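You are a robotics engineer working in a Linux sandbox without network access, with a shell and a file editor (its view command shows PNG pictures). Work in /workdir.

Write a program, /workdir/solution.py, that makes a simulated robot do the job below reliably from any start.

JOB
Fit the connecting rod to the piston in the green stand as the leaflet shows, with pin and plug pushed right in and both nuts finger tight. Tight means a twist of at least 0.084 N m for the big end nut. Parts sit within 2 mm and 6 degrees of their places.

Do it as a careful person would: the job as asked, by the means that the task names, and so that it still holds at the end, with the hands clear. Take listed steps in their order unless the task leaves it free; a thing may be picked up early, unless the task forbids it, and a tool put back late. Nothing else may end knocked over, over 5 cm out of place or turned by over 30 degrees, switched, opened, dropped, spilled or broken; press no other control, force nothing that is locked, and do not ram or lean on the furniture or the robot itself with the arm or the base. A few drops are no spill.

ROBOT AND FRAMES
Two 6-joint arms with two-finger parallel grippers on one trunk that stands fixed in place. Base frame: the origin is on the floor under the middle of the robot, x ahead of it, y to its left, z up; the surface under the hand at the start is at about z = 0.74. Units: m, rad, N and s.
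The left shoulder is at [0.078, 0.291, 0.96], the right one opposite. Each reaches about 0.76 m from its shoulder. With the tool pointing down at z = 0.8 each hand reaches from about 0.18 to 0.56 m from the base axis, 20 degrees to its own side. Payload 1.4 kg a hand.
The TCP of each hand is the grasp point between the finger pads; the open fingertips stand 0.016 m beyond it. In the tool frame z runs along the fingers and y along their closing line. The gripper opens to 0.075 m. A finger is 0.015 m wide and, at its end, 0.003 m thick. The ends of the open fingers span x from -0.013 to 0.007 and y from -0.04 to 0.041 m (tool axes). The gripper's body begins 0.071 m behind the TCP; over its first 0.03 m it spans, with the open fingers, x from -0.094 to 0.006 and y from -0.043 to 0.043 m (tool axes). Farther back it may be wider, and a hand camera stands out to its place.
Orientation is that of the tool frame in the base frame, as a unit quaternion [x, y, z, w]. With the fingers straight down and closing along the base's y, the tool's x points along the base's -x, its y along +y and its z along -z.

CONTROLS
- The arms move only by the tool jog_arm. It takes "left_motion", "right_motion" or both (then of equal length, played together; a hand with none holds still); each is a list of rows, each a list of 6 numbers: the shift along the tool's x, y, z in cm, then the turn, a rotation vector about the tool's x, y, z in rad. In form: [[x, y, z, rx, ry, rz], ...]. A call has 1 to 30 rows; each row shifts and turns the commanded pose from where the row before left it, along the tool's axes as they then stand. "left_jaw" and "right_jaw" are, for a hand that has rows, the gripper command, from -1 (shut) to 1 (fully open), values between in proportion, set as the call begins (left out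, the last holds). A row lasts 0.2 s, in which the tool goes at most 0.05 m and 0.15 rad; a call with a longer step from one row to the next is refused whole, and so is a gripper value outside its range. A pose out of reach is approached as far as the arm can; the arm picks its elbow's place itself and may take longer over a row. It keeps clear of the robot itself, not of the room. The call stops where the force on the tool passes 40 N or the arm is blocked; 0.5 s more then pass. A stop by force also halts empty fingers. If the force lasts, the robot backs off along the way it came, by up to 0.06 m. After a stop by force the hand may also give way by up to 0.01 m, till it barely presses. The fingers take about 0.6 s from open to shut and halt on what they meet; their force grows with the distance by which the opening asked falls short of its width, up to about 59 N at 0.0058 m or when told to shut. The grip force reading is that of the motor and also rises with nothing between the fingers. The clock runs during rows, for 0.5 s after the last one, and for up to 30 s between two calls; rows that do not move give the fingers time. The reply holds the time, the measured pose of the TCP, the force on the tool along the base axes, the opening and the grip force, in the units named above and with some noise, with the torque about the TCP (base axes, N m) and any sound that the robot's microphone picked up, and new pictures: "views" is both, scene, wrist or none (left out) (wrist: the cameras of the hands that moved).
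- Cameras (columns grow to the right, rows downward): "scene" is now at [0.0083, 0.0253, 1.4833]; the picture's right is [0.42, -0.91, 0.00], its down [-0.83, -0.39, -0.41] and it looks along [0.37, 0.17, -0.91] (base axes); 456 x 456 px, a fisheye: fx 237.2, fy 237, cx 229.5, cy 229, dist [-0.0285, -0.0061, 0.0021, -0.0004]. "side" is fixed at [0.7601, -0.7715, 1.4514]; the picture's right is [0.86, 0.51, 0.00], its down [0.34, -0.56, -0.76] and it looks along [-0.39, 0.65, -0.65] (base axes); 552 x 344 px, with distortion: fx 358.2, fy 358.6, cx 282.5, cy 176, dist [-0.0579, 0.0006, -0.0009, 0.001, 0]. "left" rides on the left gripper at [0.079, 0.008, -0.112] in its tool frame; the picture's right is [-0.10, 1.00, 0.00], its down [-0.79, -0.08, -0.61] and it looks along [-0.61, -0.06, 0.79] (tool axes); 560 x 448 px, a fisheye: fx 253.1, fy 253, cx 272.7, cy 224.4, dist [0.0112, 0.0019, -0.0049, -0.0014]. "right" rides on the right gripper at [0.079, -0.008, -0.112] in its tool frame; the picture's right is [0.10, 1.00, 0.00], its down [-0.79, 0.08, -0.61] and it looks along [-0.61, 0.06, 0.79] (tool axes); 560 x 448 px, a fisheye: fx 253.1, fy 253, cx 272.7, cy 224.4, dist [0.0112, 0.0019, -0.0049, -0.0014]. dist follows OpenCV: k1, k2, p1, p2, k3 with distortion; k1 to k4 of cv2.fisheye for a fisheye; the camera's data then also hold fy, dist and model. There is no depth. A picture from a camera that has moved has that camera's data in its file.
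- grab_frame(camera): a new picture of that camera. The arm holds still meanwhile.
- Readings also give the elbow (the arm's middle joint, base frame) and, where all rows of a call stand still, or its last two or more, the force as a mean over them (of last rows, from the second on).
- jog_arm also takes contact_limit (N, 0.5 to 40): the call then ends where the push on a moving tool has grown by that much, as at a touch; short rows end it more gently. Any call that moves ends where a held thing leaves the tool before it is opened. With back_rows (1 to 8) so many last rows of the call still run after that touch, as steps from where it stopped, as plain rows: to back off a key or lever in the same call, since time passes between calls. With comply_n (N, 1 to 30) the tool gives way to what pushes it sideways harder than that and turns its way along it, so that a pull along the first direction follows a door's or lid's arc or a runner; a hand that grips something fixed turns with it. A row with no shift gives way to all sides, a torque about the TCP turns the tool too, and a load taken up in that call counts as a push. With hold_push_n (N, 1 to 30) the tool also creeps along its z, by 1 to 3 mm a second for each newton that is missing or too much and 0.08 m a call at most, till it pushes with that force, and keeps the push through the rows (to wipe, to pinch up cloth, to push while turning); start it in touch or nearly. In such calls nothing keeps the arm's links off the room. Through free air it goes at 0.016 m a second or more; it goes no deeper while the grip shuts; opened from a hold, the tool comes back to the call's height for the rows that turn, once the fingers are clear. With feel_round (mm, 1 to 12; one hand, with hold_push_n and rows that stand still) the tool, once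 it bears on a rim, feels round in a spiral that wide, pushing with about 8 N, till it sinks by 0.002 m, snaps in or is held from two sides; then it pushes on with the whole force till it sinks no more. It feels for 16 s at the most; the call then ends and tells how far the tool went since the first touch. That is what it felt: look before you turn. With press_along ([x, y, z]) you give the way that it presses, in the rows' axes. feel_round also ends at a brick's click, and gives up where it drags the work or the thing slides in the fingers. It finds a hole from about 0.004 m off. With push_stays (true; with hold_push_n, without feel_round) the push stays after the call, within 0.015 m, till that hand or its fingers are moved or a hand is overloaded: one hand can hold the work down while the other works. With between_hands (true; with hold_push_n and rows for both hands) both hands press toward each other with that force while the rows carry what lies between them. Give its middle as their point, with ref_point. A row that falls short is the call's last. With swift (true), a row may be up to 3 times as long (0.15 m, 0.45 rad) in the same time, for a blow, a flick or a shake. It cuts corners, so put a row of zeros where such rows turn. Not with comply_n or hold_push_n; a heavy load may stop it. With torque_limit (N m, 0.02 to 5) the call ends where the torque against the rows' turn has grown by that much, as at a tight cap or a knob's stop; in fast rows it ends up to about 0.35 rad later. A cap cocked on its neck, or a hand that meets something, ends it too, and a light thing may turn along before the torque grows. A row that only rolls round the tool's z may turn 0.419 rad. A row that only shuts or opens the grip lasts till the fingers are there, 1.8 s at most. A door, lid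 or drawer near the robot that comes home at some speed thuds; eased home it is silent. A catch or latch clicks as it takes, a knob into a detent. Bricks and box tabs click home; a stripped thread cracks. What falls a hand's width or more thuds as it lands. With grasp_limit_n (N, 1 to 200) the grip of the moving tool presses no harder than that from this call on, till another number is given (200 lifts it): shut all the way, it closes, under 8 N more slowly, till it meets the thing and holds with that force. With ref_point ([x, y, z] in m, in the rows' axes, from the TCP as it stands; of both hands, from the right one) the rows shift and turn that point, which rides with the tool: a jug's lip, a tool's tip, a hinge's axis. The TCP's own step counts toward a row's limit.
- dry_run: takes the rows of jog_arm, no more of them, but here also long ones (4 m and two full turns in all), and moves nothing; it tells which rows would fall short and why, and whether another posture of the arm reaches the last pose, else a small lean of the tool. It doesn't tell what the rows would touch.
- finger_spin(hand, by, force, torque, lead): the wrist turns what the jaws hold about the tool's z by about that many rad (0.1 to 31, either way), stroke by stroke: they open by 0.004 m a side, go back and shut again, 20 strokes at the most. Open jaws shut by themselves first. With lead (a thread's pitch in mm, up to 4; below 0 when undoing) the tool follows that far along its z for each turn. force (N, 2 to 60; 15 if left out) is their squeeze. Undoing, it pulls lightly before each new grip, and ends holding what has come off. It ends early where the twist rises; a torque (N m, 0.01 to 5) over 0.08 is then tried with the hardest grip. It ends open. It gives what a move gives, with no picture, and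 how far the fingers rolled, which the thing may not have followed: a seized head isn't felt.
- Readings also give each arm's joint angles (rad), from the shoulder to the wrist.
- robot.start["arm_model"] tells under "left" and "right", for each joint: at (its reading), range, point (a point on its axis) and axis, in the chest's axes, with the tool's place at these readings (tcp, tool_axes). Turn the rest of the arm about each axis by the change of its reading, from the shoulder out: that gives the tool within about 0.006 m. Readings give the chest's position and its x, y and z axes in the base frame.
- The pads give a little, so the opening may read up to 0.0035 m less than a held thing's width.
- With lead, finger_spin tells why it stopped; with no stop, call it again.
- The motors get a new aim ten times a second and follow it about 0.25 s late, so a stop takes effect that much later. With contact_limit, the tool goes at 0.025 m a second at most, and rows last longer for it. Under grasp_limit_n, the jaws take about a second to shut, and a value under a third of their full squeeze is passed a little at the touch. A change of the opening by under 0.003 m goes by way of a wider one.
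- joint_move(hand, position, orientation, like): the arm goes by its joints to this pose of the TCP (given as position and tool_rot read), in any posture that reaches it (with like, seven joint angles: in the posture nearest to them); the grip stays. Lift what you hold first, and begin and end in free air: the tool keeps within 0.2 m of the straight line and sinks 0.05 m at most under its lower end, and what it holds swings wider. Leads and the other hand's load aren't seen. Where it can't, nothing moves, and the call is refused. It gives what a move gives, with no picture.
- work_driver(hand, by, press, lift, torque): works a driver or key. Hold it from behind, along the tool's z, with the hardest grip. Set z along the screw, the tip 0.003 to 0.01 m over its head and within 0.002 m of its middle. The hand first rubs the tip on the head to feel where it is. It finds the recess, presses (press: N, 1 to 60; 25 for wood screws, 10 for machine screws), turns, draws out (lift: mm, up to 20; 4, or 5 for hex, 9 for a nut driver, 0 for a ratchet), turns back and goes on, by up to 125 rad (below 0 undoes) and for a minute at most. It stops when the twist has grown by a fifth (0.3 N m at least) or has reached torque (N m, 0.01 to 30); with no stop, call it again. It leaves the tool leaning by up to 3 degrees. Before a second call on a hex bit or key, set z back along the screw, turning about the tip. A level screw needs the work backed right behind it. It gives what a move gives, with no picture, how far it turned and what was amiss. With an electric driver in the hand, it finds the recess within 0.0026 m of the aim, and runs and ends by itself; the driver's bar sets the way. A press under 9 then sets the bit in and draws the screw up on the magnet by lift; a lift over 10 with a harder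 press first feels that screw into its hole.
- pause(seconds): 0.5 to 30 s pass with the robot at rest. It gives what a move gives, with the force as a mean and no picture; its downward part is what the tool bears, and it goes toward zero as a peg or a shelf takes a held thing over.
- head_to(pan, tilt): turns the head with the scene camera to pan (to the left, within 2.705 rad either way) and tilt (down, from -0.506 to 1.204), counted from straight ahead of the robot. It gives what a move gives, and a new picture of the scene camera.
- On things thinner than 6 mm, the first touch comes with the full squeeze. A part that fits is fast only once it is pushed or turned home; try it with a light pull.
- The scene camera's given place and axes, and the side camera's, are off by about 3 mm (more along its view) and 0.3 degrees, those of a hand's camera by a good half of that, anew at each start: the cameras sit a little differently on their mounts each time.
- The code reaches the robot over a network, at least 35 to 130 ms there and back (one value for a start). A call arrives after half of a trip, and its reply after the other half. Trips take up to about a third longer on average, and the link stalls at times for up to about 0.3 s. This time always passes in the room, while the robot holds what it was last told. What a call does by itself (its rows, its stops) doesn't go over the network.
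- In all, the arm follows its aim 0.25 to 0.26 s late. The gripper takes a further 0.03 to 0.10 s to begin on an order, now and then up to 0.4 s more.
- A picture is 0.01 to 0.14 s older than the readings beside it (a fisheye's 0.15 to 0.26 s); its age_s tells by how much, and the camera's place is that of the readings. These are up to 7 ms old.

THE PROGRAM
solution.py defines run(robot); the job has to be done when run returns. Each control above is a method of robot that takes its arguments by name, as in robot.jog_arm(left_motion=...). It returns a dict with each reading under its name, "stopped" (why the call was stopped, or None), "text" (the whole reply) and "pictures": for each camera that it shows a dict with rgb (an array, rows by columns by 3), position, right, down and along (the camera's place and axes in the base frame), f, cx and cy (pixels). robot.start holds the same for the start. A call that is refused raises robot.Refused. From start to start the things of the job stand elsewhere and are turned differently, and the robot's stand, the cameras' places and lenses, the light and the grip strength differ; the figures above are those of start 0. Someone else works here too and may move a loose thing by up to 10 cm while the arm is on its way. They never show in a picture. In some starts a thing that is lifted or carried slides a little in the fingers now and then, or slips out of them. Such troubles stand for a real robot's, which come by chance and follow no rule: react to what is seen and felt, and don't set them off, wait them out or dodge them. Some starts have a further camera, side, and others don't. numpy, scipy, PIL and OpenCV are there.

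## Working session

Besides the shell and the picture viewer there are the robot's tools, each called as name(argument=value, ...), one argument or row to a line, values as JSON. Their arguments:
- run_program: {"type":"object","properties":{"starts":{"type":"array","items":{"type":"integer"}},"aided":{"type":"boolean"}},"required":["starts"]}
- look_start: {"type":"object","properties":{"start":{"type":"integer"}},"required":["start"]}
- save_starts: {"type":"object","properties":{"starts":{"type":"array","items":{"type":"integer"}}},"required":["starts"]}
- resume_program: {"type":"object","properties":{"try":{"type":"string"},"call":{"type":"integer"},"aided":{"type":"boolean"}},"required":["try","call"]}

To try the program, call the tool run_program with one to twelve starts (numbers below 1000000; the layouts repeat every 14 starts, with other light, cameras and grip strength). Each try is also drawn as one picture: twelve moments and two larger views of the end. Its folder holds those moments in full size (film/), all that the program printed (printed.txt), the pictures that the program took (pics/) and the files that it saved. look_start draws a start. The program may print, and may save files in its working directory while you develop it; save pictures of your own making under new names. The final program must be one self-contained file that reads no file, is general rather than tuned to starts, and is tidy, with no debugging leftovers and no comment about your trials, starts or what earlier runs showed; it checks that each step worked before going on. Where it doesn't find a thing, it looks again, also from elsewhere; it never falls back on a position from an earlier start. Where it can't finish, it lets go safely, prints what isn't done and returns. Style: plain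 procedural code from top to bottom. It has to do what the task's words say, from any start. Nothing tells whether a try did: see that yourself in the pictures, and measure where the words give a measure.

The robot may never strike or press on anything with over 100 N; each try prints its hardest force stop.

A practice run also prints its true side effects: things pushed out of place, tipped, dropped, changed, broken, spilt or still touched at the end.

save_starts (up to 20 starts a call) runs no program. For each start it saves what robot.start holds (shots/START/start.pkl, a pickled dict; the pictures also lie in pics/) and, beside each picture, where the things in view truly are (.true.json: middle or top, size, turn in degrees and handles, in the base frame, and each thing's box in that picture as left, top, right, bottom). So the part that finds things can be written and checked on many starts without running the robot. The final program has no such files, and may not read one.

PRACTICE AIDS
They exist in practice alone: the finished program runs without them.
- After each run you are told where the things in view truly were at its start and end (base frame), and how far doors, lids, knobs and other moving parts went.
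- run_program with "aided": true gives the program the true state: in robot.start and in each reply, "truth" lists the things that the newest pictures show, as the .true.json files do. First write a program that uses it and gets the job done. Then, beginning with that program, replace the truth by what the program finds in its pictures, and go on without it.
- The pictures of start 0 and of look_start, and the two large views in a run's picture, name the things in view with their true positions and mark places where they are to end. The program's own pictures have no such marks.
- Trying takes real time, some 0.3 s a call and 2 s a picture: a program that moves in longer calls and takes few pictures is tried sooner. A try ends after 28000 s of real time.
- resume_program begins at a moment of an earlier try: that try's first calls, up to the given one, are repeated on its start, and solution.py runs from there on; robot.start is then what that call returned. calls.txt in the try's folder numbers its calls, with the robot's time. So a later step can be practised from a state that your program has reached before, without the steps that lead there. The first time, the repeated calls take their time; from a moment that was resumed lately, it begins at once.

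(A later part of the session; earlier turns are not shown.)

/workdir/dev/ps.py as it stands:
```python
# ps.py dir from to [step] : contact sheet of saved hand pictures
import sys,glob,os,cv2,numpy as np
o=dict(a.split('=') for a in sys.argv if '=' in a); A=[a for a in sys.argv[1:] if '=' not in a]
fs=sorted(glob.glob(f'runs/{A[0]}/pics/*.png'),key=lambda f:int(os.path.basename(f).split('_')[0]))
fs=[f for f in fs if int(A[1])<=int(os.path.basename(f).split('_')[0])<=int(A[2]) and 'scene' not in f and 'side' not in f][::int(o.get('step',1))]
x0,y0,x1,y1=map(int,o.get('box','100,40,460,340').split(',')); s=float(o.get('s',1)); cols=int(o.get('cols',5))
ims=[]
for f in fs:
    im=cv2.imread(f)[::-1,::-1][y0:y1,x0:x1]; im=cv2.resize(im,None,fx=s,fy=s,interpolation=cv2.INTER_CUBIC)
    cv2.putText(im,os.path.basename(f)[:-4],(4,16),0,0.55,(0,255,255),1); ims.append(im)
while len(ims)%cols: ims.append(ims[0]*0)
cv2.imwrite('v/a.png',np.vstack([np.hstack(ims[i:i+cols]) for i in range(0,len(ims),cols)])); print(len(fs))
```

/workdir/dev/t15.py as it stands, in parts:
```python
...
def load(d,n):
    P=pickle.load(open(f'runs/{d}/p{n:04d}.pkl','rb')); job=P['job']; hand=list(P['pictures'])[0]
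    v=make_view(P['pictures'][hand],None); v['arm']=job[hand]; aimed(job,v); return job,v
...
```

```bash
cd /workdir && ls runs/050_start184/pics | grep png | sort -n | tr '\n' ' ' | sed 's/.png//g'; echo; sed -n 150,260p runs/049_start184/calls.txt | awk '{printf "%s:%.1f%s ", $1, $2-l, substr($4,1,3); l=$2}'; echo; sed -n 150,180p runs/050_start184/calls.txt | awk '{printf "%s:%.1f%s ", $1, $2-l, substr($4,1,3); l=$2}'; for n in 193 209 231 250 276 304 331 353 377 408 433 462 482 514 555; do echo; echo -n $n; python3 -c "
import json;j=json.load(open('runs/049_start184/pics/${n}_right.json'));print(j['position'],j['along'],end='')"; done; python3 dev/ps.py 049_start184 370 722 box=150,150,410,370 s=0.9 cols=8
```

```text
000_left 000_right 000_scene 000_side 006_scene 007_scene 008_scene 009_scene 010_scene 011_scene 013_left 016_left 019_left 021_left 024_left 027_left 030_left 033_left 035_left 039_left 043_right 045_right 048_right 051_right 054_right 056_right 059_right 062_right 064_right 067_right 072_left 076_left 092_left 095_left 101_left 106_left 108_left 126_left 131_right 134_right 137_right 151_right 154_right 157_right 190_right 193_right 196_right 202_right 206_right 208_right 258_right 
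150:309.4jog 151:1.0jog 152:1.3jog 153:1.0jog 154:1.0jog 155:1.0jog 156:1.7jog 157:2.4jog 158:5.6jog 159:0.1gra 160:6.5jog 161:0.1gra 162:2.8jog 163:0.8joi 164:0.1gra 165:2.6jog 166:1.1jog 167:1.0jog 168:1.0jog 169:1.1jog 170:2.8jog 171:1.8jog 172:2.0jog 173:5.8jog 174:0.1gra 175:6.4jog 176:0.1gra 177:2.8jog 178:0.8joi 179:0.1gra 180:2.7jog 181:1.0jog 182:1.2jog 183:1.0jog 184:1.1jog 185:2.4jog 186:1.8jog 187:1.0jog 188:1.0jog 189:1.1jog 190:2.6jog 191:1.8jog 192:2.0jog 193:5.4jog 194:0.1gra 195:6.3jog 196:0.1gra 197:2.7jog 198:0.9joi 199:0.1gra 200:2.7jog 201:1.0jog 202:1.0jog 203:2.2jog 204:1.9jog 205:1.0jog 206:1.0jog 207:1.0jog 208:2.8jog 209:1.8jog 210:2.1jog 211:6.2jog 212:0.1gra 213:5.5jog 214:0.1gra 215:2.5jog 216:0.9joi 217:0.1gra 218:2.6jog 219:1.1jog 220:1.0jog 221:1.0jog 222:2.2jog 223:1.8jog 224:1.0jog 225:1.0jog 226:2.3jog 227:1.8jog 228:1.0jog 229:1.1jog 230:1.0jog 231:2.0jog 232:0.8joi 233:1.9jog 234:2.0jog 235:5.6jog 236:0.1gra 237:6.1jog 238:0.1gra 239:2.7jog 240:0.8joi 241:0.2gra 242:2.7jog 243:1.0jog 244:1.0jog 245:1.1jog 246:2.2jog 247:1.8jog 248:1.0jog 249:1.1jog 250:1.0jog 251:1.0jog 252:1.1jog 253:2.2jog 254:1.8jog 255:1.0jog 256:1.0jog 257:1.1jog 258:2.6jog 259:1.8jog 260:2.0jog 
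150:305.6jog 151:1.0jog 152:1.0jog 153:1.1jog 154:1.0jog 155:1.0jog 156:1.1jog 157:1.6jog 158:2.4jog 159:4.9jog 160:0.1gra 161:6.0jog 162:0.1gra 163:2.5jog 164:0.9joi 165:0.1gra 166:2.7jog 167:1.0jog 168:1.0jog 169:2.4jog 170:2.9jog 171:0.1gra 172:4.3jog 173:0.8joi 174:0.1gra 175:2.5jog 176:0.1gra 177:1.2jog 178:1.0jog 179:1.3jog 180:1.0jog 
193[0.238, -0.0999, 0.8226] [0.8942, 0.4448, -0.05]
209[0.2421, -0.0962, 0.8222] [0.8994, 0.4343, -0.0504]
231[0.2441, -0.0933, 0.8227] [0.8977, 0.4372, -0.0549]
250[0.2487, -0.0916, 0.8223] [0.8989, 0.435, -0.0523]
276[0.2673, -0.1013, 0.822] [0.852, 0.5209, -0.0522]
304[0.2715, -0.0937, 0.8222] [0.8646, 0.5006, -0.0446]
331[0.2727, -0.0897, 0.8229] [0.873, 0.486, -0.0409]
353[0.278, -0.0891, 0.83] [0.8612, 0.4981, -0.1014]
377[0.2823, -0.0871, 0.8291] [0.8661, 0.4911, -0.0934]
408[0.2963, -0.0822, 0.8216] [0.8593, 0.5089, -0.0509]
433[0.2974, -0.0793, 0.8227] [0.8651, 0.4991, -0.0497]
462[0.3102, -0.0818, 0.8224] [0.8282, 0.5583, -0.048]
482[0.3132, -0.0808, 0.8228] [0.8349, 0.5483, -0.0488]
514[0.328, -0.0853, 0.8216] [0.7834, 0.6196, -0.0506]
555[0.3276, -0.0736, 0.8487] [0.7903, 0.5601, -0.2485]42
```

View /workdir/v/a.png

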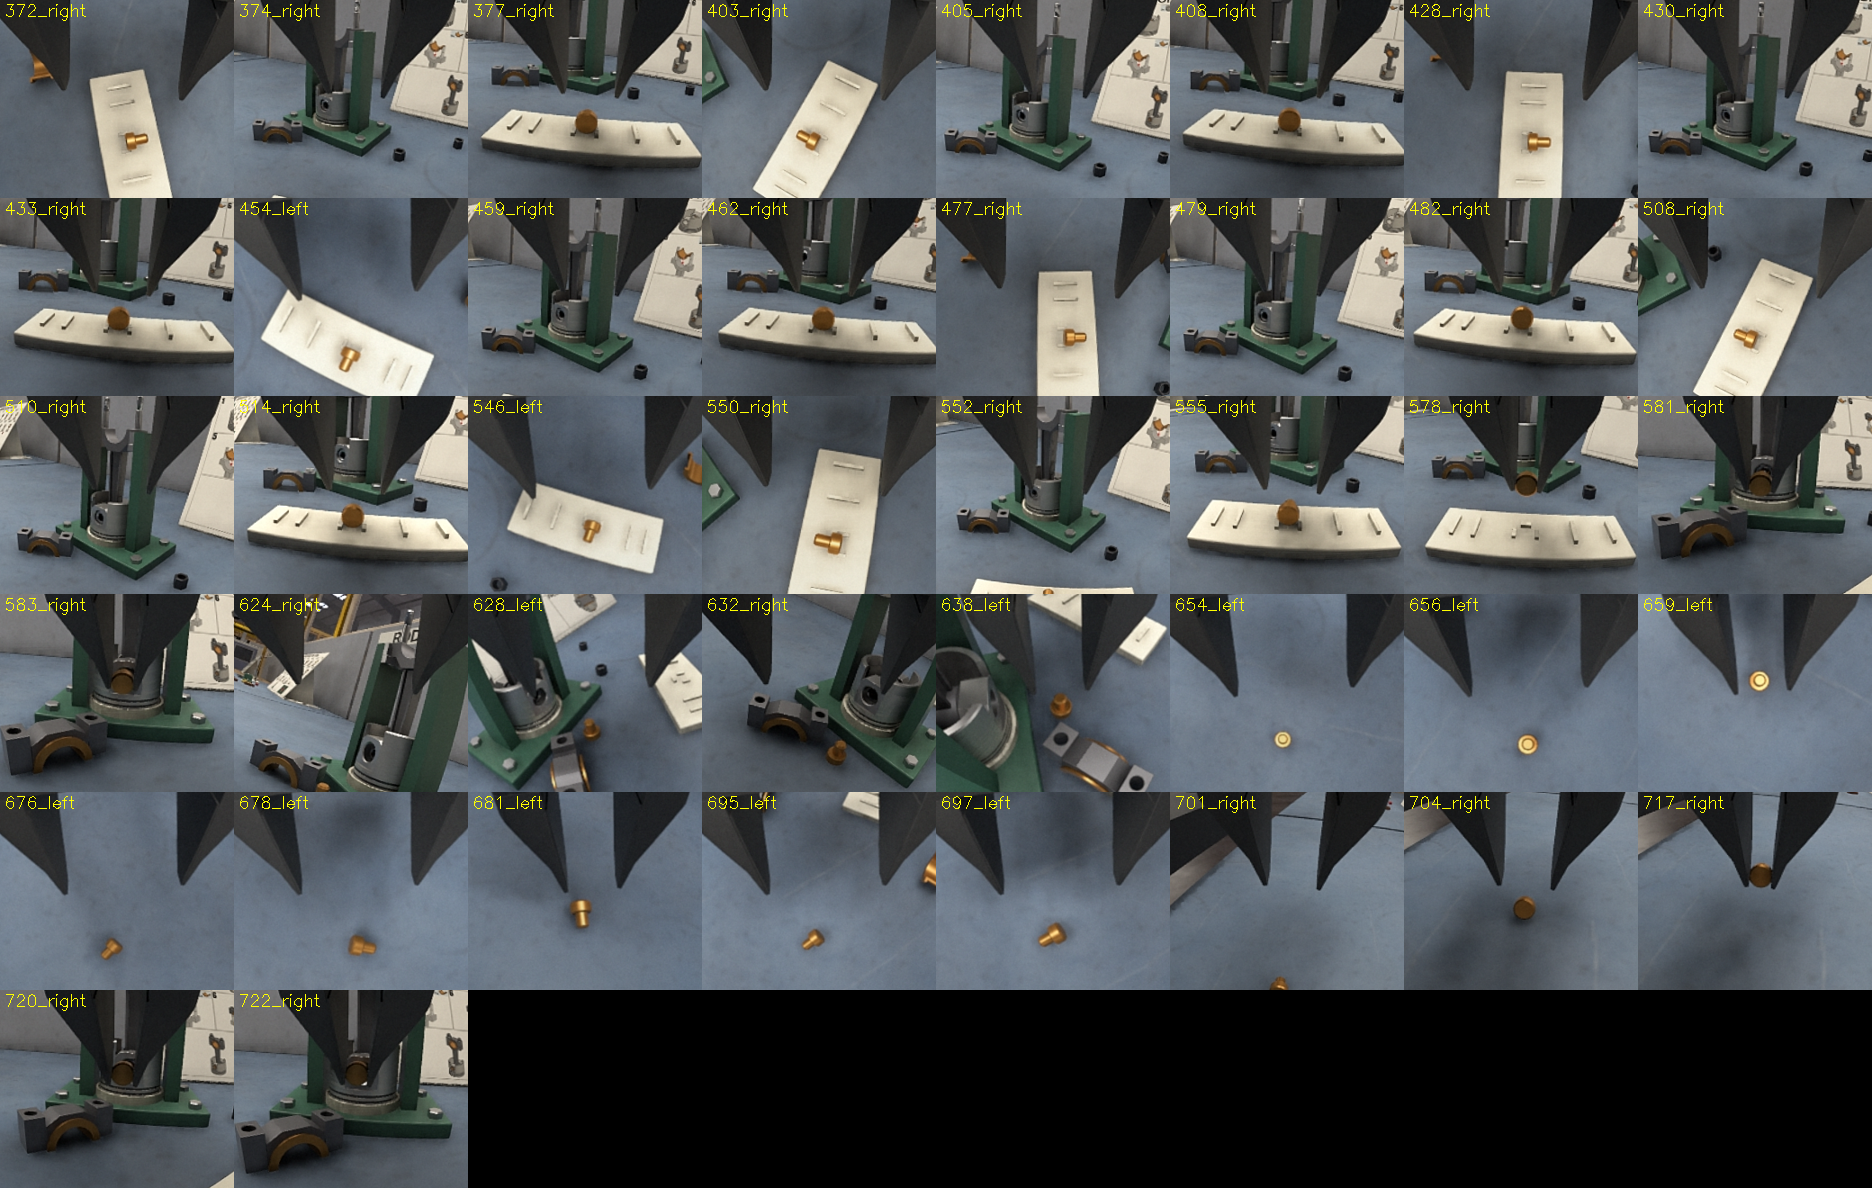

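```bash
cd /workdir; ls old; cp -r src old/src_050; cat src/80_pick.py
```

```text
final_049.py
src0
src_029
src_030
src_034
src_040
src_041
src_044
src_045
src_048
src_049
src_1803
src_1905
# ---------------------------------------------------------------- picking things up

SEAT = {"rod": shift(z=BORE_Z), "pin": shift(z=BORE_Z), "plug": shift(-19.3, 0, BORE_Z), "shell": shift(z=JOINT_Z),
        "cap": shift(z=JOINT_Z), "nut 1": shift(0, STUD_Y, CAP_TOP), "nut 2": shift(0, -STUD_Y, CAP_TOP)}
STANDOFF = dict(rod=shift(-40, 0, 47), pin=shift(-66), plug=shift(-42), shell=shift(z=72), cap=shift(z=60),
                nut=shift(z=34))

# How each thing is held for fitting: the fingertips' place in its frame, the width between them, the leans allowed.
FITTING_GRASP = dict(rod=((2.2, 0, 48), 17, (70, 66, 73)), pin=((-11, 0, -1.5), 15.8, (45, 48, 42)),
                     plug=((-12.1, 0, -1.9), 16.3, (45, 42, 48)), shell=((-9.8, 0, -4), 40, (46, 50, 42, 38)),
                     cap=((3, 0, 8.5), 66, (45, 50, 40, 35)), nut=((4.5, 0, 8), 13, (48, 51, 44, 40, 35)))

# Where each thing can be pinched just to move it: a point in its frame, the closing line, the width, and a cost.
PINCHES = dict(
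    rod=[((0, 0, 62), EY, 18, 0), ((0, 0, 62), EX, 10, 0)] + [((0, y, 118.15), EZ, 55.7, 1) for y in (-27, 27)],
    pin=[((0, 0, 0), EX, 41, 0.3)] + [((0, 0, 0), rot(EX * a * DEG) @ EY, 16, 0) for a in range(0, 180, 30)],
    plug=[((-6.5, 0, 0), rot(EX * a * DEG) @ EY, 16, 0) for a in range(0, 180, 15)],
    shell=[((-10, 0, -4), EY, 40, 0.3), ((10, 0, -4), EY, 40, 0.3), ((0, 0, -14), EX, 25, 0)]
    + [((x, 0, -7), rot(EX * a * DEG) @ EY, 36, 1) for x in (-6, 6) for a in (-40, 40)],
    cap=[((0, 0, 11), EY, 66, 0), ((0, 0, 15), EX, 25, 0)],
    nut=[((0, 0, 6.3), EZ, 14, 0)] + [((0, 0, 6.3), rot(EZ * a * DEG) @ EY, 14, 0) for a in range(0, 180, 10)]
    + [((0, 0, 6.3), rot(EY * a * DEG) @ EZ, 17, 0.6) for a in (-60, -30, 30, 60)])


def grasp_pose(tip, lean):
    """A tool pose that heads along x, from the fingertips' place (mm) and the lean (degrees)."""
    R = tool_axes(0, lean * DEG)
    return pose(R, np.array(tip) * MM - R @ TIP)


def likenesses(name):
    """The turns after which a thing is the same as before, or becomes so when it is gripped."""
    if kind(name) == "nut":
        return [turn(EZ * yaw * DEG) for yaw in range(0, 360, 15) if yaw % 60 != 30]
    return [shift()] if name == "plug" else [shift(), HALF_TURN]


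def seat(job, name, arm=None):
    """Where a part belongs, going by the part that carries it. A nut faces the arm that brings it."""
    carrier = "stand" if name == "rod" else "piston" if name in ("pin", "plug") else "rod"
    T = job["at"][carrier] @ inv(SEAT.get(carrier, shift())) @ SEAT[name]
    arm = arm or holder(job, name)
    if kind(name) == "nut" and arm:
        return T @ turn(EZ * (bearing(T[:3, 3], arm["base"]) - bearing(T[:3, 0])))
    return T


def fitting_grasps(job, name):
    """The grasps in which a thing can be fitted. 'tool' is the tool's pose in the frame of a likeness of it."""
    tip, width, leans = FITTING_GRASP[kind(name)]
    grasps = []
    for arm, (rank, lean) in itertools.product(ready_arms(job), enumerate(leans)):
        G = grasp_pose(tip, lean)
        q, spare = joints_for(arm, seat(job, name, arm) @ np.array([STANDOFF[kind(name)] @ G, G]))
        if spare.min() > 0.08 and clearance(job, arm, q, BODY_BALLS, [name]).min() > 0.003:
            cost = 0.15 * rank + 0.1 / spare.min()
            grasps += [dict(arm=arm, like=S, tool=G, width=width, cost=cost + 0.3 * abs(np.sin(3 * bearing(S[:3, 0]))),
                            stretched=q[:, 2].min() < 0.45) for S in likenesses(name)]
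    return [plan for plan in grasps if not plan["stretched"]] or grasps


def pinch_grasps(job, name, leans, tilts):
    """Grasps that are good enough to move a resting thing, for pairs of a lean and a tilt to the side."""
    T, grasps = job["at"][name], []
    floor = lowest(name, T) + 3.5 * MM
    for (point, closing, width, cost), back in itertools.product(PINCHES[kind(name)], (-1, 1)):
        centre, slope = apply(T, np.array(point) * MM), T[2, :3] @ closing
        if abs(slope) < 0.35 and centre[2] > middle(name, T)[2] - 8 * MM:
            heading, tilt = bearing(T[:3, :3] @ closing) + back * np.pi / 2, tilts * 14 / width - back * slope
            R = rot(EZ * heading) @ rot(EX * tilt[:, None]) @ tool_axes(0, leans[:, None])
            tips = centre + 3 * MM * R[..., 2]
            bottom = tips[:, 2] - np.abs(R[:, 2]) @ [6.5, opening(width) / 2, 1.5] * MM
            higher = np.maximum(floor - bottom, 0)
            tools = inv(T) @ pose(R, tips + higher[:, None] * EZ - R @ TIP)
            costs = cost + 0.3 * np.abs(leans) + 6 * tilts ** 2 + 0.5 * np.maximum(higher / MM - 5.5, 0)
            grasps += [dict(arm=arm, like=shift(), tool=G, width=width, cost=total, end=T)
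                       for arm in ready_arms(job) for G, total in zip(tools, costs)]
    return grasps


def tips_needed(name, T):
    """By how many quarter turns a resting thing has to be tipped before it can be taken for fitting."""
    x, _, z = T[2, :3]
    return round(dict(rod=1 - abs(x), pin=abs(x), plug=abs(x), nut=1 - abs(z)).get(kind(name), 1 - z))


def tipping_grasps(job, name):
    """Grasps in which a thing can be swung about the closing line, so that it falls on a better side when let go."""
    T, grasps = job["at"][name], []
    for lean in np.array([48, 40, -30, -38]) * DEG:
        for plan in pinch_grasps(job, name, np.array([lean]), np.zeros(1)):
            tool = T @ plan["tool"]
            end = turn(tool[:3, 1] * np.sign(lean) * 78 * DEG, apply(tool, TIP)) @ T
            if tips_needed(name, end) < tips_needed(name, T):
                grasps.append(dict(plan, end=end))
    return grasps


def opening(width):
    return min(width + 16, 75)


def strain(job, name, arm, width, tools):
    """How awkward it is for an arm to grasp a thing at these tool poses and lift it; infinite where it cannot."""
    q, spare = joints_for(arm, np.array([tools, shift(z=25) @ tools]))
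    cost, reached = np.full(len(tools), np.inf), spare.min(0) > 0.05
    q, spare = q[:, reached], spare.min(0)[reached]
    support = ["bench", "block"] if raised(job, name) else ["bench"]
    room = np.minimum(clearance(job, arm, q, BODY_BALLS, [name]) - 0.002,
                      clearance(job, arm, q, finger_balls(opening(width)), [name] + support)).min(0)
    cramped = np.where(room > -0.001, 0.005 / (room + 0.003), np.inf)
    cost[reached] = 0.1 * norm(q[0, :, 4:]) ** 2 + 0.08 / spare + cramped
    return cost + sum(0.7 * (np.abs((tools - T) * [1, 1, 1, 30]).max((1, 2)) < 0.15) for T in job["tried"])


def ranked(job, name, grasps):
    """Those of the grasps that can be made on the thing where it lies, the easiest first."""
    found = []
    for hand, width in sorted({(plan["arm"]["hand"], plan["width"]) for plan in grasps}):
        group = [plan for plan in grasps if plan["arm"] is job[hand] and plan["width"] == width]
        tools = job["at"][name] @ np.array([plan["like"] @ plan["tool"] for plan in group])
        found += [dict(plan, cost=plan["cost"] + more)
                  for plan, more in zip(group, strain(job, name, job[hand], width, tools)) if more < np.inf]
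    return sorted(found, key=lambda plan: plan["cost"])


def handier_place(job, name, grasps, wanted):
    """One of the grasps, with a 'goal' for the tool that sets the thing down where a wanted grasp can be made."""
    T, random, n = job["at"][name], job["random"], 1200
    centre, balls = middle(name, T) * [1, 1, 0], box_balls(name)
    spots = apply(job["at"]["stand"], random.uniform([-0.28, -0.33, 0], [-0.05, 0.33, 0], (n, 3))) * [1, 1, 0]
    yaws = random.uniform(-np.pi, np.pi, n)
    moves = pose(rot(EZ * yaws[:, None]), spots) @ pose(p=-centre)
    room = box_room(job, (moves @ T @ pose(p=balls[:, None, :3]))[..., :3, 3].swapaxes(0, 1), balls[:, 3], [name])
    free = (room > 0.025) & (spots[:, 0] > 0.3)
    moves, cost = moves[free], (norm(spots - centre) + 0.1 * np.abs(yaws))[free] + 0.01 / room[free]
    wanted = sorted(wanted, key=lambda plan: plan["cost"])[:14]
    if wanted:
        cost += 2 * np.min([strain(job, name, plan["arm"], plan["width"], moves @ T @ plan["like"] @ plan["tool"])
                            + plan["cost"] for plan in wanted], axis=0)
    choices = []
    for plan in grasps:
        chosen = [other["tool"] for other in choices if other["arm"] is plan["arm"]]
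        if len(choices) < 12 and all(norm(between(plan["tool"], G)) > 0.35 for G in chosen):
            tool = plan["end"] @ plan["tool"]
            fingers = apply(tool, finger_balls(opening(plan["width"]))[:, :3])
            bottom = min(lowest(name, plan["end"]), fingers[:, 2].min() - 4 * MM)
            goals = moves @ pose(p=(BENCH + MM - bottom) * EZ) @ tool
            total = plan["cost"] + cost + strain(job, name, plan["arm"], plan["width"], goals)
            choices.append(dict(plan, goal=goals[total.argmin()], cost=total.min()))
    return min((plan for plan in choices if plan["cost"] < np.inf), key=lambda plan: plan["cost"], default=None)


def plan_grasp(job, name):
    """A grasp for fitting a thing, or else one with a goal on the bench that brings such a grasp nearer."""
    tipped = tips_needed(name, job["at"][name])
    wanted = tipping_grasps(job, name) if tipped else fitting_grasps(job, name)
    direct = ranked(job, name, wanted)
    plan = None
    if not direct or direct[0]["cost"] > 2:
        n = 2400 // len(PINCHES[kind(name)])
        leans, tilts = job["random"].triangular(-20, 48, 56, n) * DEG, job["random"].triangular(-28, 0, 28, n) * DEG
        shifting = ranked(job, name, pinch_grasps(job, name, leans, tilts))
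        if shifting and wanted and (not direct or direct[0]["cost"] > shifting[0]["cost"] + 1):
            plan = handier_place(job, name, shifting, wanted)
    if direct and not plan:
        plan = handier_place(job, name, direct, []) if tipped else direct[0]
    if not plan:
        raise Unfinished("no hand can take the %s from where it lies to its place" % name)
    log('plan', name, plan['arm']['hand'] + ' %.1f' % plan['cost'], plan.get('goal', [None])[0], direct and direct[0]['cost'])
    return plan


def hover(job, name, plan):
    """Bring the open fingers over a thing, checking its place in pictures on the way. False if it is not there."""
    arm, G, width = plan["arm"], plan["tool"], plan["width"]
    least = 0.35 if name in job["fallen"] else dict(pin=0.35, nut=0.42).get(kind(name), 0.5)
    if "goal" not in plan and name not in ("rod", "cap"):  # a steeper view tells how far ahead a small part lies
        T = job["at"][name] @ G
        steps = np.outer([50, 30, 0, -20], T[:3, 2] * [1, 1, 0]) + np.outer([95, 85, 80, 70], EZ)
        overs = pose(p=steps * MM) @ T
        for over in overs[strain(job, name, arm, width, overs) < np.inf][:1]:
            travel(job, arm, over, gap=opening(width))
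            sight(job, look(job, arm), name, least)
    travel(job, arm, shift(z=25) @ job["at"][name] @ G, gap=opening(width), exact=True)
    view, points = look(job, arm), middle(name, job["at"][name]) + 4 * MM * np.eye(3)
    return sight(job, view, name, least) or hidden(view["T"][:3, 3], points, join(*others(job, name))).any()


def grasp(job, name, plan):
    """Take a thing and lift it a little. False if it is no longer there or does not sit well in the fingers."""
    arm, G, width, exact = use(job, plan["arm"]), plan["tool"], plan["width"], "goal" not in plan
    job["at"][name] = job["at"][name] @ plan["like"]
    job["tried"].append(job["at"][name] @ G)
    if not hover(job, name, plan):
        return False
    T = job["at"][name] @ G
    follow(job, arm, line(shift(z=25) @ T, T, 4))
    for back in range(4):
        aim = (TIP, apply(T @ shift(z=-back), TIP), T[:3, 2], *((0.8, 1.3) if exact and name != "rod" else (1.5, 1.5)))
        trim(job, arm, *aim)
        relax(job, arm)
        trim(job, arm, *aim)
        send(job, arm, [], gap=0, rest=5, grasp_limit_n=45 if name == "rod" else 30)
        log('  shut', arm['gap'], (apply(inv(T) @ tool_at(arm), TIP) - TIP) * 1e3)
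        if not (name in RACK and raised(job, name)) or arm["gap"] < width + 0.5 or back == 3:
            break
        set_gap(job, arm, opening(width))  # the fingers have met the rails that the part lies on
    missed = apply(inv(T) @ tool_at(arm), TIP) - TIP
    if not (width - 5 if exact else 7) < arm["gap"] < width + 3:
        set_gap(job, arm, opening(width))
        rise(job, arm)
        job["fallen"].append(name)
        return False
    arm.update(holds=name, grip=pose(p=-missed * [1, 0, 1]) @ inv(G), taken=tool_at(arm))
    follow(job, arm, line(tool_at(arm), shift(z=30) @ T, 5), wait=2)
    log('grasp', name, arm['hand'], arm['gap'], between(inv(G), arm['grip']) * 1e3)
    if exact and not sight_held(job, look(job, arm), [1.5, 1, 1.5], [2, 4, 2]):
        put_down(job, arm, T)
    return arm["holds"] == name


def rise(job, arm):
    follow(job, arm, line(tool_at(arm), shift(z=30) @ tool_at(arm), 8))


def release(job, arm):
    """Take the strain off the arm and open the fingers. The plug is let go under the push, or it would slide out."""
    name = arm["holds"]
    gap = arm["gap"] + (7 if name == "shell" else 14)  # beside the shell, the stand's guides leave little room
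    T, arm["holds"] = where(job, name), None
    believe(job, name, T, spread(2, 3))
    if name == "plug" and T[2, 3] > BENCH + 0.04:
        send(job, arm, [], gap=21, rest=4)
    relax(job, arm)
    set_gap(job, arm, gap)


def put_down(job, arm, T):
    """Lower the tool to this pose, let go and rise again."""
    follow(job, arm, line(tool_at(arm), T, 4))
    lower(job, arm, TIP, np.clip((tool_at(arm) - T)[2, 3] / MM + 1, 0, 8))
    release(job, arm)
    rise(job, arm)


def pick(job, name):
    """Take a thing with a grasp in which it can be fitted, after moving or tipping it if need be."""
    misses = 0
    for _ in range(7):
        locate(job, name)
        plan = plan_grasp(job, name)
        if not grasp(job, name, plan):
            misses += 1
        elif "goal" in plan:
            travel(job, plan["arm"], shift(z=25) @ plan["goal"])
            put_down(job, plan["arm"], plan["goal"])
        else:
            return plan["arm"]
        if misses > 1:
            job["fallen"].append(name)  # it may not lie the usual way up
    raise Unfinished("the %s could not be picked up" % name)
```

```bash
cd /workdir; cat src/90_fit.py
```

```text
# ---------------------------------------------------------------- fitting the parts

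# How far each part can shift (mm) and turn (degrees) once it is in the work, along and about its own axes.
LEEWAY = dict(rod=([1, 1, 4], [4, 3, 3]), pin=([4, 0.5, 0.5], 1.5), plug=([4, 0.5, 0.5], 1.5),
              shell=([1, 1, 4], [4, 3, 3]), cap=([0.7, 1, 4], [2, 0.4, 2]), nut=([0.8, 0.8, 1.5], [1.5, 1.5, 25]))


def misfit(job, name, point=np.zeros(3)):
    """How far a point of a part is from its place, in mm along the stand's axes."""
    return (apply(inv(seat(job, name)) @ where(job, name), point) - point) / MM


def sight_work(job, arm, name):
    """Take a picture at the stand, and learn from it where the hand and the seat of a part are."""
    view, wandering = look(job, arm), slot(arm["hand"]).start + np.arange(6)
    job["cov"][wandering, wandering] += (0.6 * PLAY) ** 2
    for other in ["stand"] + dict(pin=["piston"], plug=["piston"], shell=["rod"]).get(name, []):
        sight(job, view, other)
    return view


def way_in(job, name):
    return job["at"]["stand"][:3, :3] @ (EX if name in ("pin", "plug") else -EZ)


def to_go(job, name, point=np.zeros(3)):
    """How many mm a point of a part has still to go along its way in."""
    return (apply(seat(job, name), point) - apply(where(job, name), point)) @ way_in(job, name) / MM


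def before_seat(job, name, mm):
    return pose(p=-mm * MM * way_in(job, name)) @ seat(job, name)


def standoff(job, arm):
    """The tool pose that has the held part clear of the work and ready to go in."""
    return seat(job, arm["holds"]) @ STANDOFF[kind(arm["holds"])] @ inv(arm["grip"])


def sight_offered(job, arm, doubt):
    """Check the held part against the stand, allowing so many times the usual doubt about how it sits."""
    usual = [(0.5, 0.3, 1.5), (1, 6, 0.2)] if arm["holds"] == "rod" else [(1.5, 0.3, 1.5), (1.5, 4, 1.5)]
    return sight_held(job, sight_work(job, arm, arm["holds"]), *doubt * np.array(usual))


def offer(job, arm, mm):
    """Bring the held part to so many mm before its seat, checking it against the stand in pictures on the way."""
    name = arm["holds"]
    travel(job, arm, standoff(job, arm), exact=True)
    if not (sight_offered(job, arm, 1) or sight_offered(job, arm, 3)):
        return False
    follow(job, arm, line(tool_at(arm), before_seat(job, name, mm) @ inv(arm["grip"]), 4))
    if not sight_offered(job, arm, 0.35):
        sight_offered(job, arm, 1.5)
    log('near', misfit(job, name), between(seat(job, name), where(job, name))[3:] / DEG, lag(arm))
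    return True


def press(job, arm, point, step, force, sway=0.0):
    """Move a point of the tool by a step while pushing with a force, and sway it sideways by so many N."""
    n = 14 if sway else 4 + int(norm(step) / 0.003)
    share = np.minimum(np.arange(1, n + 1) / (n - 3), 1)[:, None]
    way, side = unit(force), job["at"]["stand"][:3, 1]
    sways = np.array([[*side, 0, 0, 0], [*np.cross(way, side) * 1.4, 0, 0, 0], [0, 0, 0, *EZ * 0.2 * abs(way[2])]])
    loads = np.r_[force, 0, 0, 0] * np.minimum(np.arange(1, n + 1) / 2, 1)[:, None]
    loads[1:-1] += sway * np.sin(np.arange(n - 2)[:, None] * np.pi / 3 + [0, 1.6, 0.8]) @ sways
    bear(job, arm, pose(p=share * step) @ tool_at(arm), point, loads)


def work_in(job, arm, point, goal, way, efforts):
    """Push a point of the tool along a way to a goal, with the next effort (force, sway) each time it sticks.

    Returns the mm that it lacks."""
    def lacking():
        return (goal - apply(tool_at(arm), point)) @ way / MM

    for force, sway in efforts:
        left = np.inf
        while 0.3 < lacking() < left - 1.5:
            left = lacking()
            aside = goal - apply(tool_at(arm), point) - left * MM * way
            press(job, arm, point, 0.7 * aside + min(left + 1, 2 if sway else 6) * MM * way, force * way, sway)
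            log('  work', force, sway, (apply(tool_at(arm), point) - goal) @ job["at"]["stand"][:3, :3] * 1e3)
    return lacking()


def work_part(job, arm, point, mm, efforts):
    """Push the held part in till a point of it is so many mm before its seat; returns the mm that it lacks."""
    goal = apply(before_seat(job, arm["holds"], mm), point)
    return work_in(job, arm, apply(arm["grip"], point), goal, way_in(job, arm["holds"]), efforts)


def enter(job, arm, point, entry, inside, efforts):
    """Start a point of the held part through a narrow entry and on till it is inside, both in mm before its seat.

    Where it lands on an edge, it is drawn back and tried a little to the side."""
    name = arm["holds"]
    way, side = way_in(job, name), seat(job, name)[:3, 1]
    short = 1.2 * (kind(name) == "nut")  # a nut that lands on its stud slides away from the arm when pushed
    for a, b in ((0, 0), (-2, 0), (2, 0), (0, 2), (0, -2), (-3.5, 0), (3.5, 0)):
        tip = apply(arm["grip"], point)
        target = apply(before_seat(job, name, entry), point) + ((a - short) * np.cross(way, side) + b * side) * MM
        if way[2] < -0.5:
            arc_down = unit(point_rates(arm, tip)[:3, 1])
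            trim(job, arm, tip, target - 3.5 * MM * arc_down, arc_down, 3.5)
            lower(job, arm, tip, to_go(job, name, point) - entry + 5)
        else:
            creep(job, arm, tip, target, way, [(-2.5, 1.5), (-0.5, 1), (2, 1.3)])
        log('enter', a, b, misfit(job, name, point))
        goal = target + (entry - inside) * MM * way
        lacking = work_in(job, arm, tip, goal, way, efforts)
        if lacking < 1 and norm(np.cross(apply(tool_at(arm), tip) - goal, way)) < 5.5 * MM:
            return True
        follow(job, arm, line(tool_at(arm), before_seat(job, name, entry + 6) @ inv(arm["grip"]), 3))
        if not sight_offered(job, arm, 0.7):
            break
    return False


def withdraw(job, arm, x, z, **options):
    """Move the hand by so many mm along the stand's x and z."""
    T = tool_at(arm)
    follow(job, arm, line(T, pose(p=job["at"]["stand"][:3, :3] @ [x * MM, 0, z * MM]) @ T, 6), **options)


def poke(job, arm, end, start, efforts):
    """Push with the shut fingertips along the bore to an end, from so many mm before it. Returns the mm it lacks."""
    way, R = way_in(job, "pin"), job["at"]["stand"][:3, :3] @ tool_axes(0, 52 * DEG)
    T = pose(R, end - (start + 6) * MM * way - R @ CORNER)
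    if norm(between(tool_at(arm), T)[:3]) > 0.05 or norm(between(tool_at(arm), T)[3:]) > 0.3:
        travel(job, use(job, arm), pose(p=-0.025 * way) @ T, gap=40, exact=True)
        sight_work(job, arm, "plug")
    set_gap(job, arm, 0)
    follow(job, arm, line(tool_at(arm), T, 4))
    creep(job, arm, CORNER, end, way, [(mm, 2) for mm in np.linspace(-start - 2, 0, 2 + int(start / 6))])
    lacking = work_in(job, arm, CORNER, end + 2 * MM * way, way, efforts) - 2
    withdraw(job, arm, -35, 5)
    return lacking


def step_aside(job, arm, point, degrees):
    """Take the hand's camera to where it sees a point of the work from so many degrees beside the bore's line."""
    way = way_in(job, "pin")
    aside = rot(EZ * np.sign(bearing(point, arm["base"]) - bearing(way)) * degrees * DEG) @ way - 0.3 * EZ
    T, _ = viewpoint(job, arm, point, aside, 0.19, margin=0.015)
    travel(job, use(job, arm), tool_at(arm) if T is None else T, gap=75)


def insert(job, arm):
    """Bring the held part into its seat, or as far as the fingers can follow. False if it does not go in."""
    name, origin = arm["holds"], np.zeros(3)
    lightly, firmly = [(0.5, 0), (1.5, 0), (2.5, 0), (2, 1)], [(1, 0), (2.5, 0), (4, 1), (6, 1.5)]
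    if name == "rod":
        return (offer(job, arm, 33) and enter(job, arm, origin, 26, 21, lightly[:2])
                and enter(job, arm, EZ * 90 * MM, 15, 10.5, firmly)
                and work_part(job, arm, EZ * 90 * MM, 2.5, firmly) < 10)
    if name == "pin":
        return (offer(job, arm, 52) and enter(job, arm, EX * 20.5 * MM, 47.7, 42, lightly)
                and work_part(job, arm, -EX * 10 * MM, 23.5, firmly) < 12)
    if name == "plug":
        fingers_at_face = apply(SEAT[name] @ inv(arm["grip"]), CORNER)[0] / MM - FACE_X
        return (offer(job, arm, 22) and enter(job, arm, EX * 10 * MM, 19, 14, lightly)
                and enter(job, arm, EX * 10 * MM, 11.2, 7, lightly[:2] + [(1.5, 0.7)])
                and work_part(job, arm, origin, fingers_at_face - 0.5, [(1, 0), (3, 0), (3, 0.7)]) < 3)
    if name == "shell":
        return offer(job, arm, 20) and enter(job, arm, origin, 11, 8, [(0.3, 0), (1, 0.7)])
    if name == "cap":
        return (offer(job, arm, 47) and enter(job, arm, origin, 40, 34, lightly)
                and work_part(job, arm, origin, 3.5, firmly + [(7, 2)]) < 2)
    return (offer(job, arm, 24) and enter(job, arm, origin, 16, 11, lightly[:2])
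            and work_part(job, arm, origin, 9.5, lightly[:1]) < 4)


def copper_in_mouth(job, view):
    """Whether the plug's head shows in the piston's mouth."""
    ring = rot(EX * np.arange(12)[:, None] * np.pi / 6) @ EY * MM
    pixels = project(view, apply(job["at"]["piston"] @ shift(FACE_X - 2, 0, BORE_Z), [6 * ring, 12 * ring]))
    colours = np.log(lookup(view["image"], pixels) + 6)
    head, around = np.median(colours[..., 0] - colours[..., 2], axis=1)
    log('  copper', head - around)
    return head - around > 0.5


def in_work(job, arm, name):
    """Look whether a part that was let go is about as far in as it should be, and note how it sits."""
    T = before_seat(job, name, max(to_go(job, name), 0))
    believe(job, name, T, spread(*LEEWAY[kind(name)], both(T[:3, :3])))
    view = sight_work(job, arm, name)
    seen = sight(job, view, name, dict(pin=0.5, plug=0.3).get(name, 0.55))
    log('in_work', name, seen, misfit(job, name), between(seat(job, name), where(job, name))[3:] / DEG, truth(job, name))
    return copper_in_mouth(job, view) if name == "plug" else seen


def inspect(job, arm, name):
    """Look for a part in the work, and from a second place if it does not show from the first."""
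    T = seat(job, name)
    point = apply(seat(job, "pin"), EX * (FACE_X - 8) * MM) if name in RACK else middle(name, T)
    if name in RACK:
        step_aside(job, arm, point, 50)
    elif norm(between(tool_at(arm), T)[:3]) > 0.12:
        travel(job, use(job, arm), T @ shift(-40, 0, 15) @ grasp_pose(FITTING_GRASP[name][0], 60), gap=75)
    if in_work(job, arm, name):
        return True
    step_aside(job, arm, point, 25)
    return in_work(job, arm, name)


def is_home(job, name):
    """Whether a part was last seen at its seat. The shell may lie a little askew, since the cap levels it."""
    off = between(seat(job, name), job["at"][name])
    return to_go(job, name) < 1.6 and norm(off[:3]) < 4.5 * MM and norm(off[3:]) < (12 if name == "shell" else 5) * DEG


def push_pin(job, arm):
    """Push the pin in till its end is at the piston's face; the plug takes it the rest of the way."""
    mouth = apply(seat(job, "pin"), EX * (FACE_X - 1) * MM)
    lacking = poke(job, arm, mouth, max(to_go(job, "pin") - 6, 2), [(0.5, 0), (3, 0), (6, 1), (9, 2)])
    job["at"]["pin"] = before_seat(job, "pin", lacking + 7.7)
    return lacking < 2


def push_plug(job, arm):
    """Push the plug in, and the pin ahead of it, till they stop."""
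    poke(job, arm, apply(seat(job, "plug"), -EX * 10 * MM), max(to_go(job, "plug"), 3) + 2, [(1, 0), (4, 0), (8, 0.7)])
    job["at"]["plug"] = seat(job, "plug")


# ---------------------------------------------------------------- turning the nuts

def stroke_plan(job, name):
    """An arm, and tool poses in the seat's frame that take it clockwise round a nut by one or two of its flats."""
    plans = []
    for arm, span, lean in itertools.product(ready_arms(job), (120, 60), (50, 56, 62, 68)):
        yaws = np.arange(span - 100, 101, 5)[:, None] - np.arange(0, span + 1, 7.5)
        sweeps = pose(rot(EZ * DEG * yaws[..., None])) @ grasp_pose((5, 0, 11), lean)
        spare = joints_for(arm, seat(job, name) @ shift(z=15) @ sweeps)[1].min(1)
        if spare.max() > 0.05:
            plans.append((min(spare.max(), 0.28) + 0.002 * (span - lean), arm, sweeps[spare.argmax()]))
            log('strokes', arm['hand'], span, lean, spare.max())
    if not plans:
        raise Unfinished("no hand can turn the " + name)
    return max(plans, key=lambda plan: plan[0])[1:]


def stroke(job, arm, sweep, feel):
    """Grip the nut and turn it. To feel is to go in short steps, till the nut stays behind and spreads the fingers.

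    A steady pull keeps the rod from rocking, which would walk the pin out.
    Returns the poses that the tool went through, and whether the nut stayed behind."""
    pull, gaps = -4.5 * way_in(job, "pin") - 0.5 * EZ, []
    for first, end in itertools.pairwise([0, *range(1, len(sweep) + 1, 2)] if feel else [0, len(sweep)]):
        follow(job, arm, sweep[first:end], gap=0, wait=0 if gaps else 3, force=pull, grasp_limit_n=30)
        gaps.append(arm["gap"])
        spread_out = gaps[-1] > max(min(gaps), 12.1) + 0.6
        if spread_out or gaps[-1] < 9:
            break
    log('  stroke', np.array(gaps), between(sweep[end - 1], tool_at(arm)) * 1e3)
    relax(job, arm)
    return sweep[:end], spread_out


def straddle(job, arm, name, strokes):
    """Bring the open fingers down over a nut, and round it to where a stroke begins."""
    half = len(strokes) // 2
    travel(job, use(job, arm), seat(job, name) @ shift(z=22) @ strokes[half], gap=28, exact=True)
    sight_work(job, arm, name)
    follow(job, arm, line(tool_at(arm), seat(job, name) @ strokes[half], 4) + list(seat(job, name) @ strokes[half::-1]))


def turn_down(job, name, mm):
    """Turn a nut down its stud, stroke by stroke, till it is so many mm above the cap. True if it is tight on the cap.

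    To spread the fingers it has to resist with twice the twist that counts as tight."""
    arm, strokes = stroke_plan(job, name)
    half, lead, missed, by_corners, tight = len(strokes) // 2, np.zeros(3), 0, False, False
    straddle(job, arm, name, strokes)
    for n in range(800 // len(strokes)):
        unseen = (n % 4 == 0 or tight or missed) and not in_work(job, arm, name)
        gone = missed > (1 if unseen else 3)
        if tight or gone or to_go(job, name) < mm:
            break
        sweep = seat(job, name) @ (strokes[:-4] if by_corners else strokes)  # a shorter stroke brings the flats round
        trim(job, arm, TIP, apply(sweep[0], TIP), sweep[0][:3, 1], 4, 3)
        sweep, tight = stroke(job, arm, sweep, to_go(job, name) < 1.7 or missed)
        missed, by_corners = (missed + 1) * (arm["gap"] < 9), arm["gap"] > 13.5 and not by_corners
        if missed:
            set_gap(job, arm, 28)
            rise(job, arm)
            straddle(job, arm, name, strokes)
            continue
        job["at"][name] = shift(z=-PITCH * (len(sweep) - 1) / 48) @ job["at"][name]
        follow(job, arm, pose(p=np.linspace(0, lead, len(sweep))) @ sweep[::-1], gap=28, wait=1)
        lead = np.clip(lead + 0.7 * (apply(sweep[0], TIP) - apply(tool_at(arm), TIP)), -8 * MM, 8 * MM)
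        log('  back', between(sweep[0], tool_at(arm)) * 1e3, lead * 1e3)
    follow(job, arm, seat(job, name) @ pose(p=np.linspace(0, 25 * MM * EZ, half)) @ strokes[:half])
    if gone:
        lose(job, name, apply(job["at"]["stand"], -0.06 * EX))
    return tight and to_go(job, name) < 1.6


def tighten(job, name):
    """Turn a nut till it is tight. That rocks the rod and walks pin and plug out, so they are pushed back halfway."""
    if to_go(job, name) > 5.5:
        turn_down(job, name, 3.8)
        job["at"]["plug"] = before_seat(job, "plug", 5)
        push_plug(job, job[job["bringer"]["plug"]])
    return at_stand(job, name) and turn_down(job, name, -np.inf)


# ---------------------------------------------------------------- the job

def put_back(job, arm):
    """Draw the held thing clear of the work, and lay it down where it was picked up."""
    T = standoff(job, arm)
    if norm(between(tool_at(arm), T) * np.repeat([10, 2], 3)) < 1 and joints_for(arm, T)[1] > 0:
        follow(job, arm, line(tool_at(arm), T, 5))
    travel(job, arm, shift(z=25) @ arm["taken"], exact=True)
    put_down(job, arm, arm["taken"])


def at_stand(job, name):
    return name in job["at"] and norm(misfit(job, name)) < 80 and where(job, name)[2, 3] > BENCH + 0.035


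def let_go(job, arm):
    """Open the fingers; at the stand, draw back to where the part can be seen."""
    name = arm["holds"]
    job["bringer"][name] = arm["hand"]
    release(job, arm)
    if not at_stand(job, name):
        return lose(job, name, job["at"][name][:3, 3])
    job["at"][name] = before_seat(job, name, to_go(job, name) if name in RACK else 8.2 * (kind(name) == "nut"))
    withdraw(job, arm, *dict(rod=(-40, 0), pin=(-30, 0), plug=(-15, 0), nut=(-5, 22)).get(kind(name), (-30, 15)))
    if name == "rod":
        set_gap(job, arm, 75)


def bring(job, arm):
    """Put the held part into the work and let go. If it does not go in, lay it down again and return False."""
    if insert(job, arm):
        let_go(job, arm)
        return True
    put_back(job, arm)
    return False


def advance(job, name):
    """One try at fitting a part, from wherever it is now. True if it is then home."""
    if holder(job, name):
        put_back(job, holder(job, name))
    if not at_stand(job, name):
        arm = pick(job, name)
        checkpoint(job, name)
        if not bring(job, arm):
            return False
    if kind(name) == "nut":
        return tighten(job, name)
    arm = job[job["bringer"][name]]
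    if name == "pin" and to_go(job, name) < 36:  # it went deep enough in the fingers for the bore to bear it
        return push_pin(job, arm)
    if name == "plug":
        push_plug(job, arm)
    if not inspect(job, arm, name):
        return lose(job, name, apply(job["at"]["stand"], -0.06 * EX))
    checkpoint(job, name + 'in')
    if name in RACK:
        return push_pin(job, arm) if name == "pin" else is_home(job, name)
    if is_home(job, name):
        return True
    plan = min(fitting_grasps(job, name), key=lambda plan: plan["arm"] is not arm, default=None)
    if plan and grasp(job, name, plan):
        bring(job, plan["arm"])
    return False


def fit_part(job, name):
    """Fit a part and check that it is home, trying again where it is not."""
    for _ in range(7):
        try:
            if advance(job, name):
                job["fitted"].append(name)
                believe(job, name, seat(job, name), spread([0.5, 0.5, 0.2], 0.3))
                checkpoint(job, name + 'done')
                return
        except Slipped as trouble:
            print("Trying again: %s." % trouble)
            log('SLIPPED', name)
            let_go(job, holder(job, name))
        except (Unfinished, job["robot"].Refused) as trouble:
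            print("Trying again: %s." % trouble)
            log(traceback.format_exc(limit=-3))
        if name in job["bringer"] and name not in job["at"]:  # it is nowhere on the bench, so look in the work again
            job["at"][name] = before_seat(job, name, 38 * (name == "pin"))
    raise Unfinished("the %s would not go home" % name)


def refit_plug(job):
    """Push plug and pin home once more, and check them."""
    job["fitted"].remove("plug")
    job["at"]["plug"] = before_seat(job, "plug", 10)
    fit_part(job, "plug")


def stand_back(job, arm):
    """Lay down what the hand still holds and take it clear of the work."""
    try:
        if arm["holds"]:
            put_back(job, arm)
        park(job, arm)
    except (Unfinished, job["robot"].Refused) as trouble:
        print("The %s hand stays where it is: %s." % (arm["hand"], trouble))
        job["robot"].jog_arm(**{arm["hand"] + "_motion": [[0] * 6] * 4, arm["hand"] + "_jaw": 1})


def run(robot):
    job = make_job(robot)
    try:
        for hand in HANDS:
            anchor(job, job[hand], job[hand]["read"])
        find_stand(job)
        find_leaflet(job)
        survey(job, loose(job))
        for hand in HANDS:
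            calibrate(job, use(job, job[hand]))
        checkpoint(job, 'cal')
        for name in SEAT:
            fit_part(job, name)
            if kind(name) == "nut":
                refit_plug(job)
        print("All parts are fitted.")
    except (Unfinished, robot.Refused) as trouble:
        print("Stopped: %s. Not fitted: %s." % (trouble, ", ".join(name for name in SEAT if name not in job["fitted"])))
        log(traceback.format_exc())
    for hand in HANDS:
        stand_back(job, job[hand])
```

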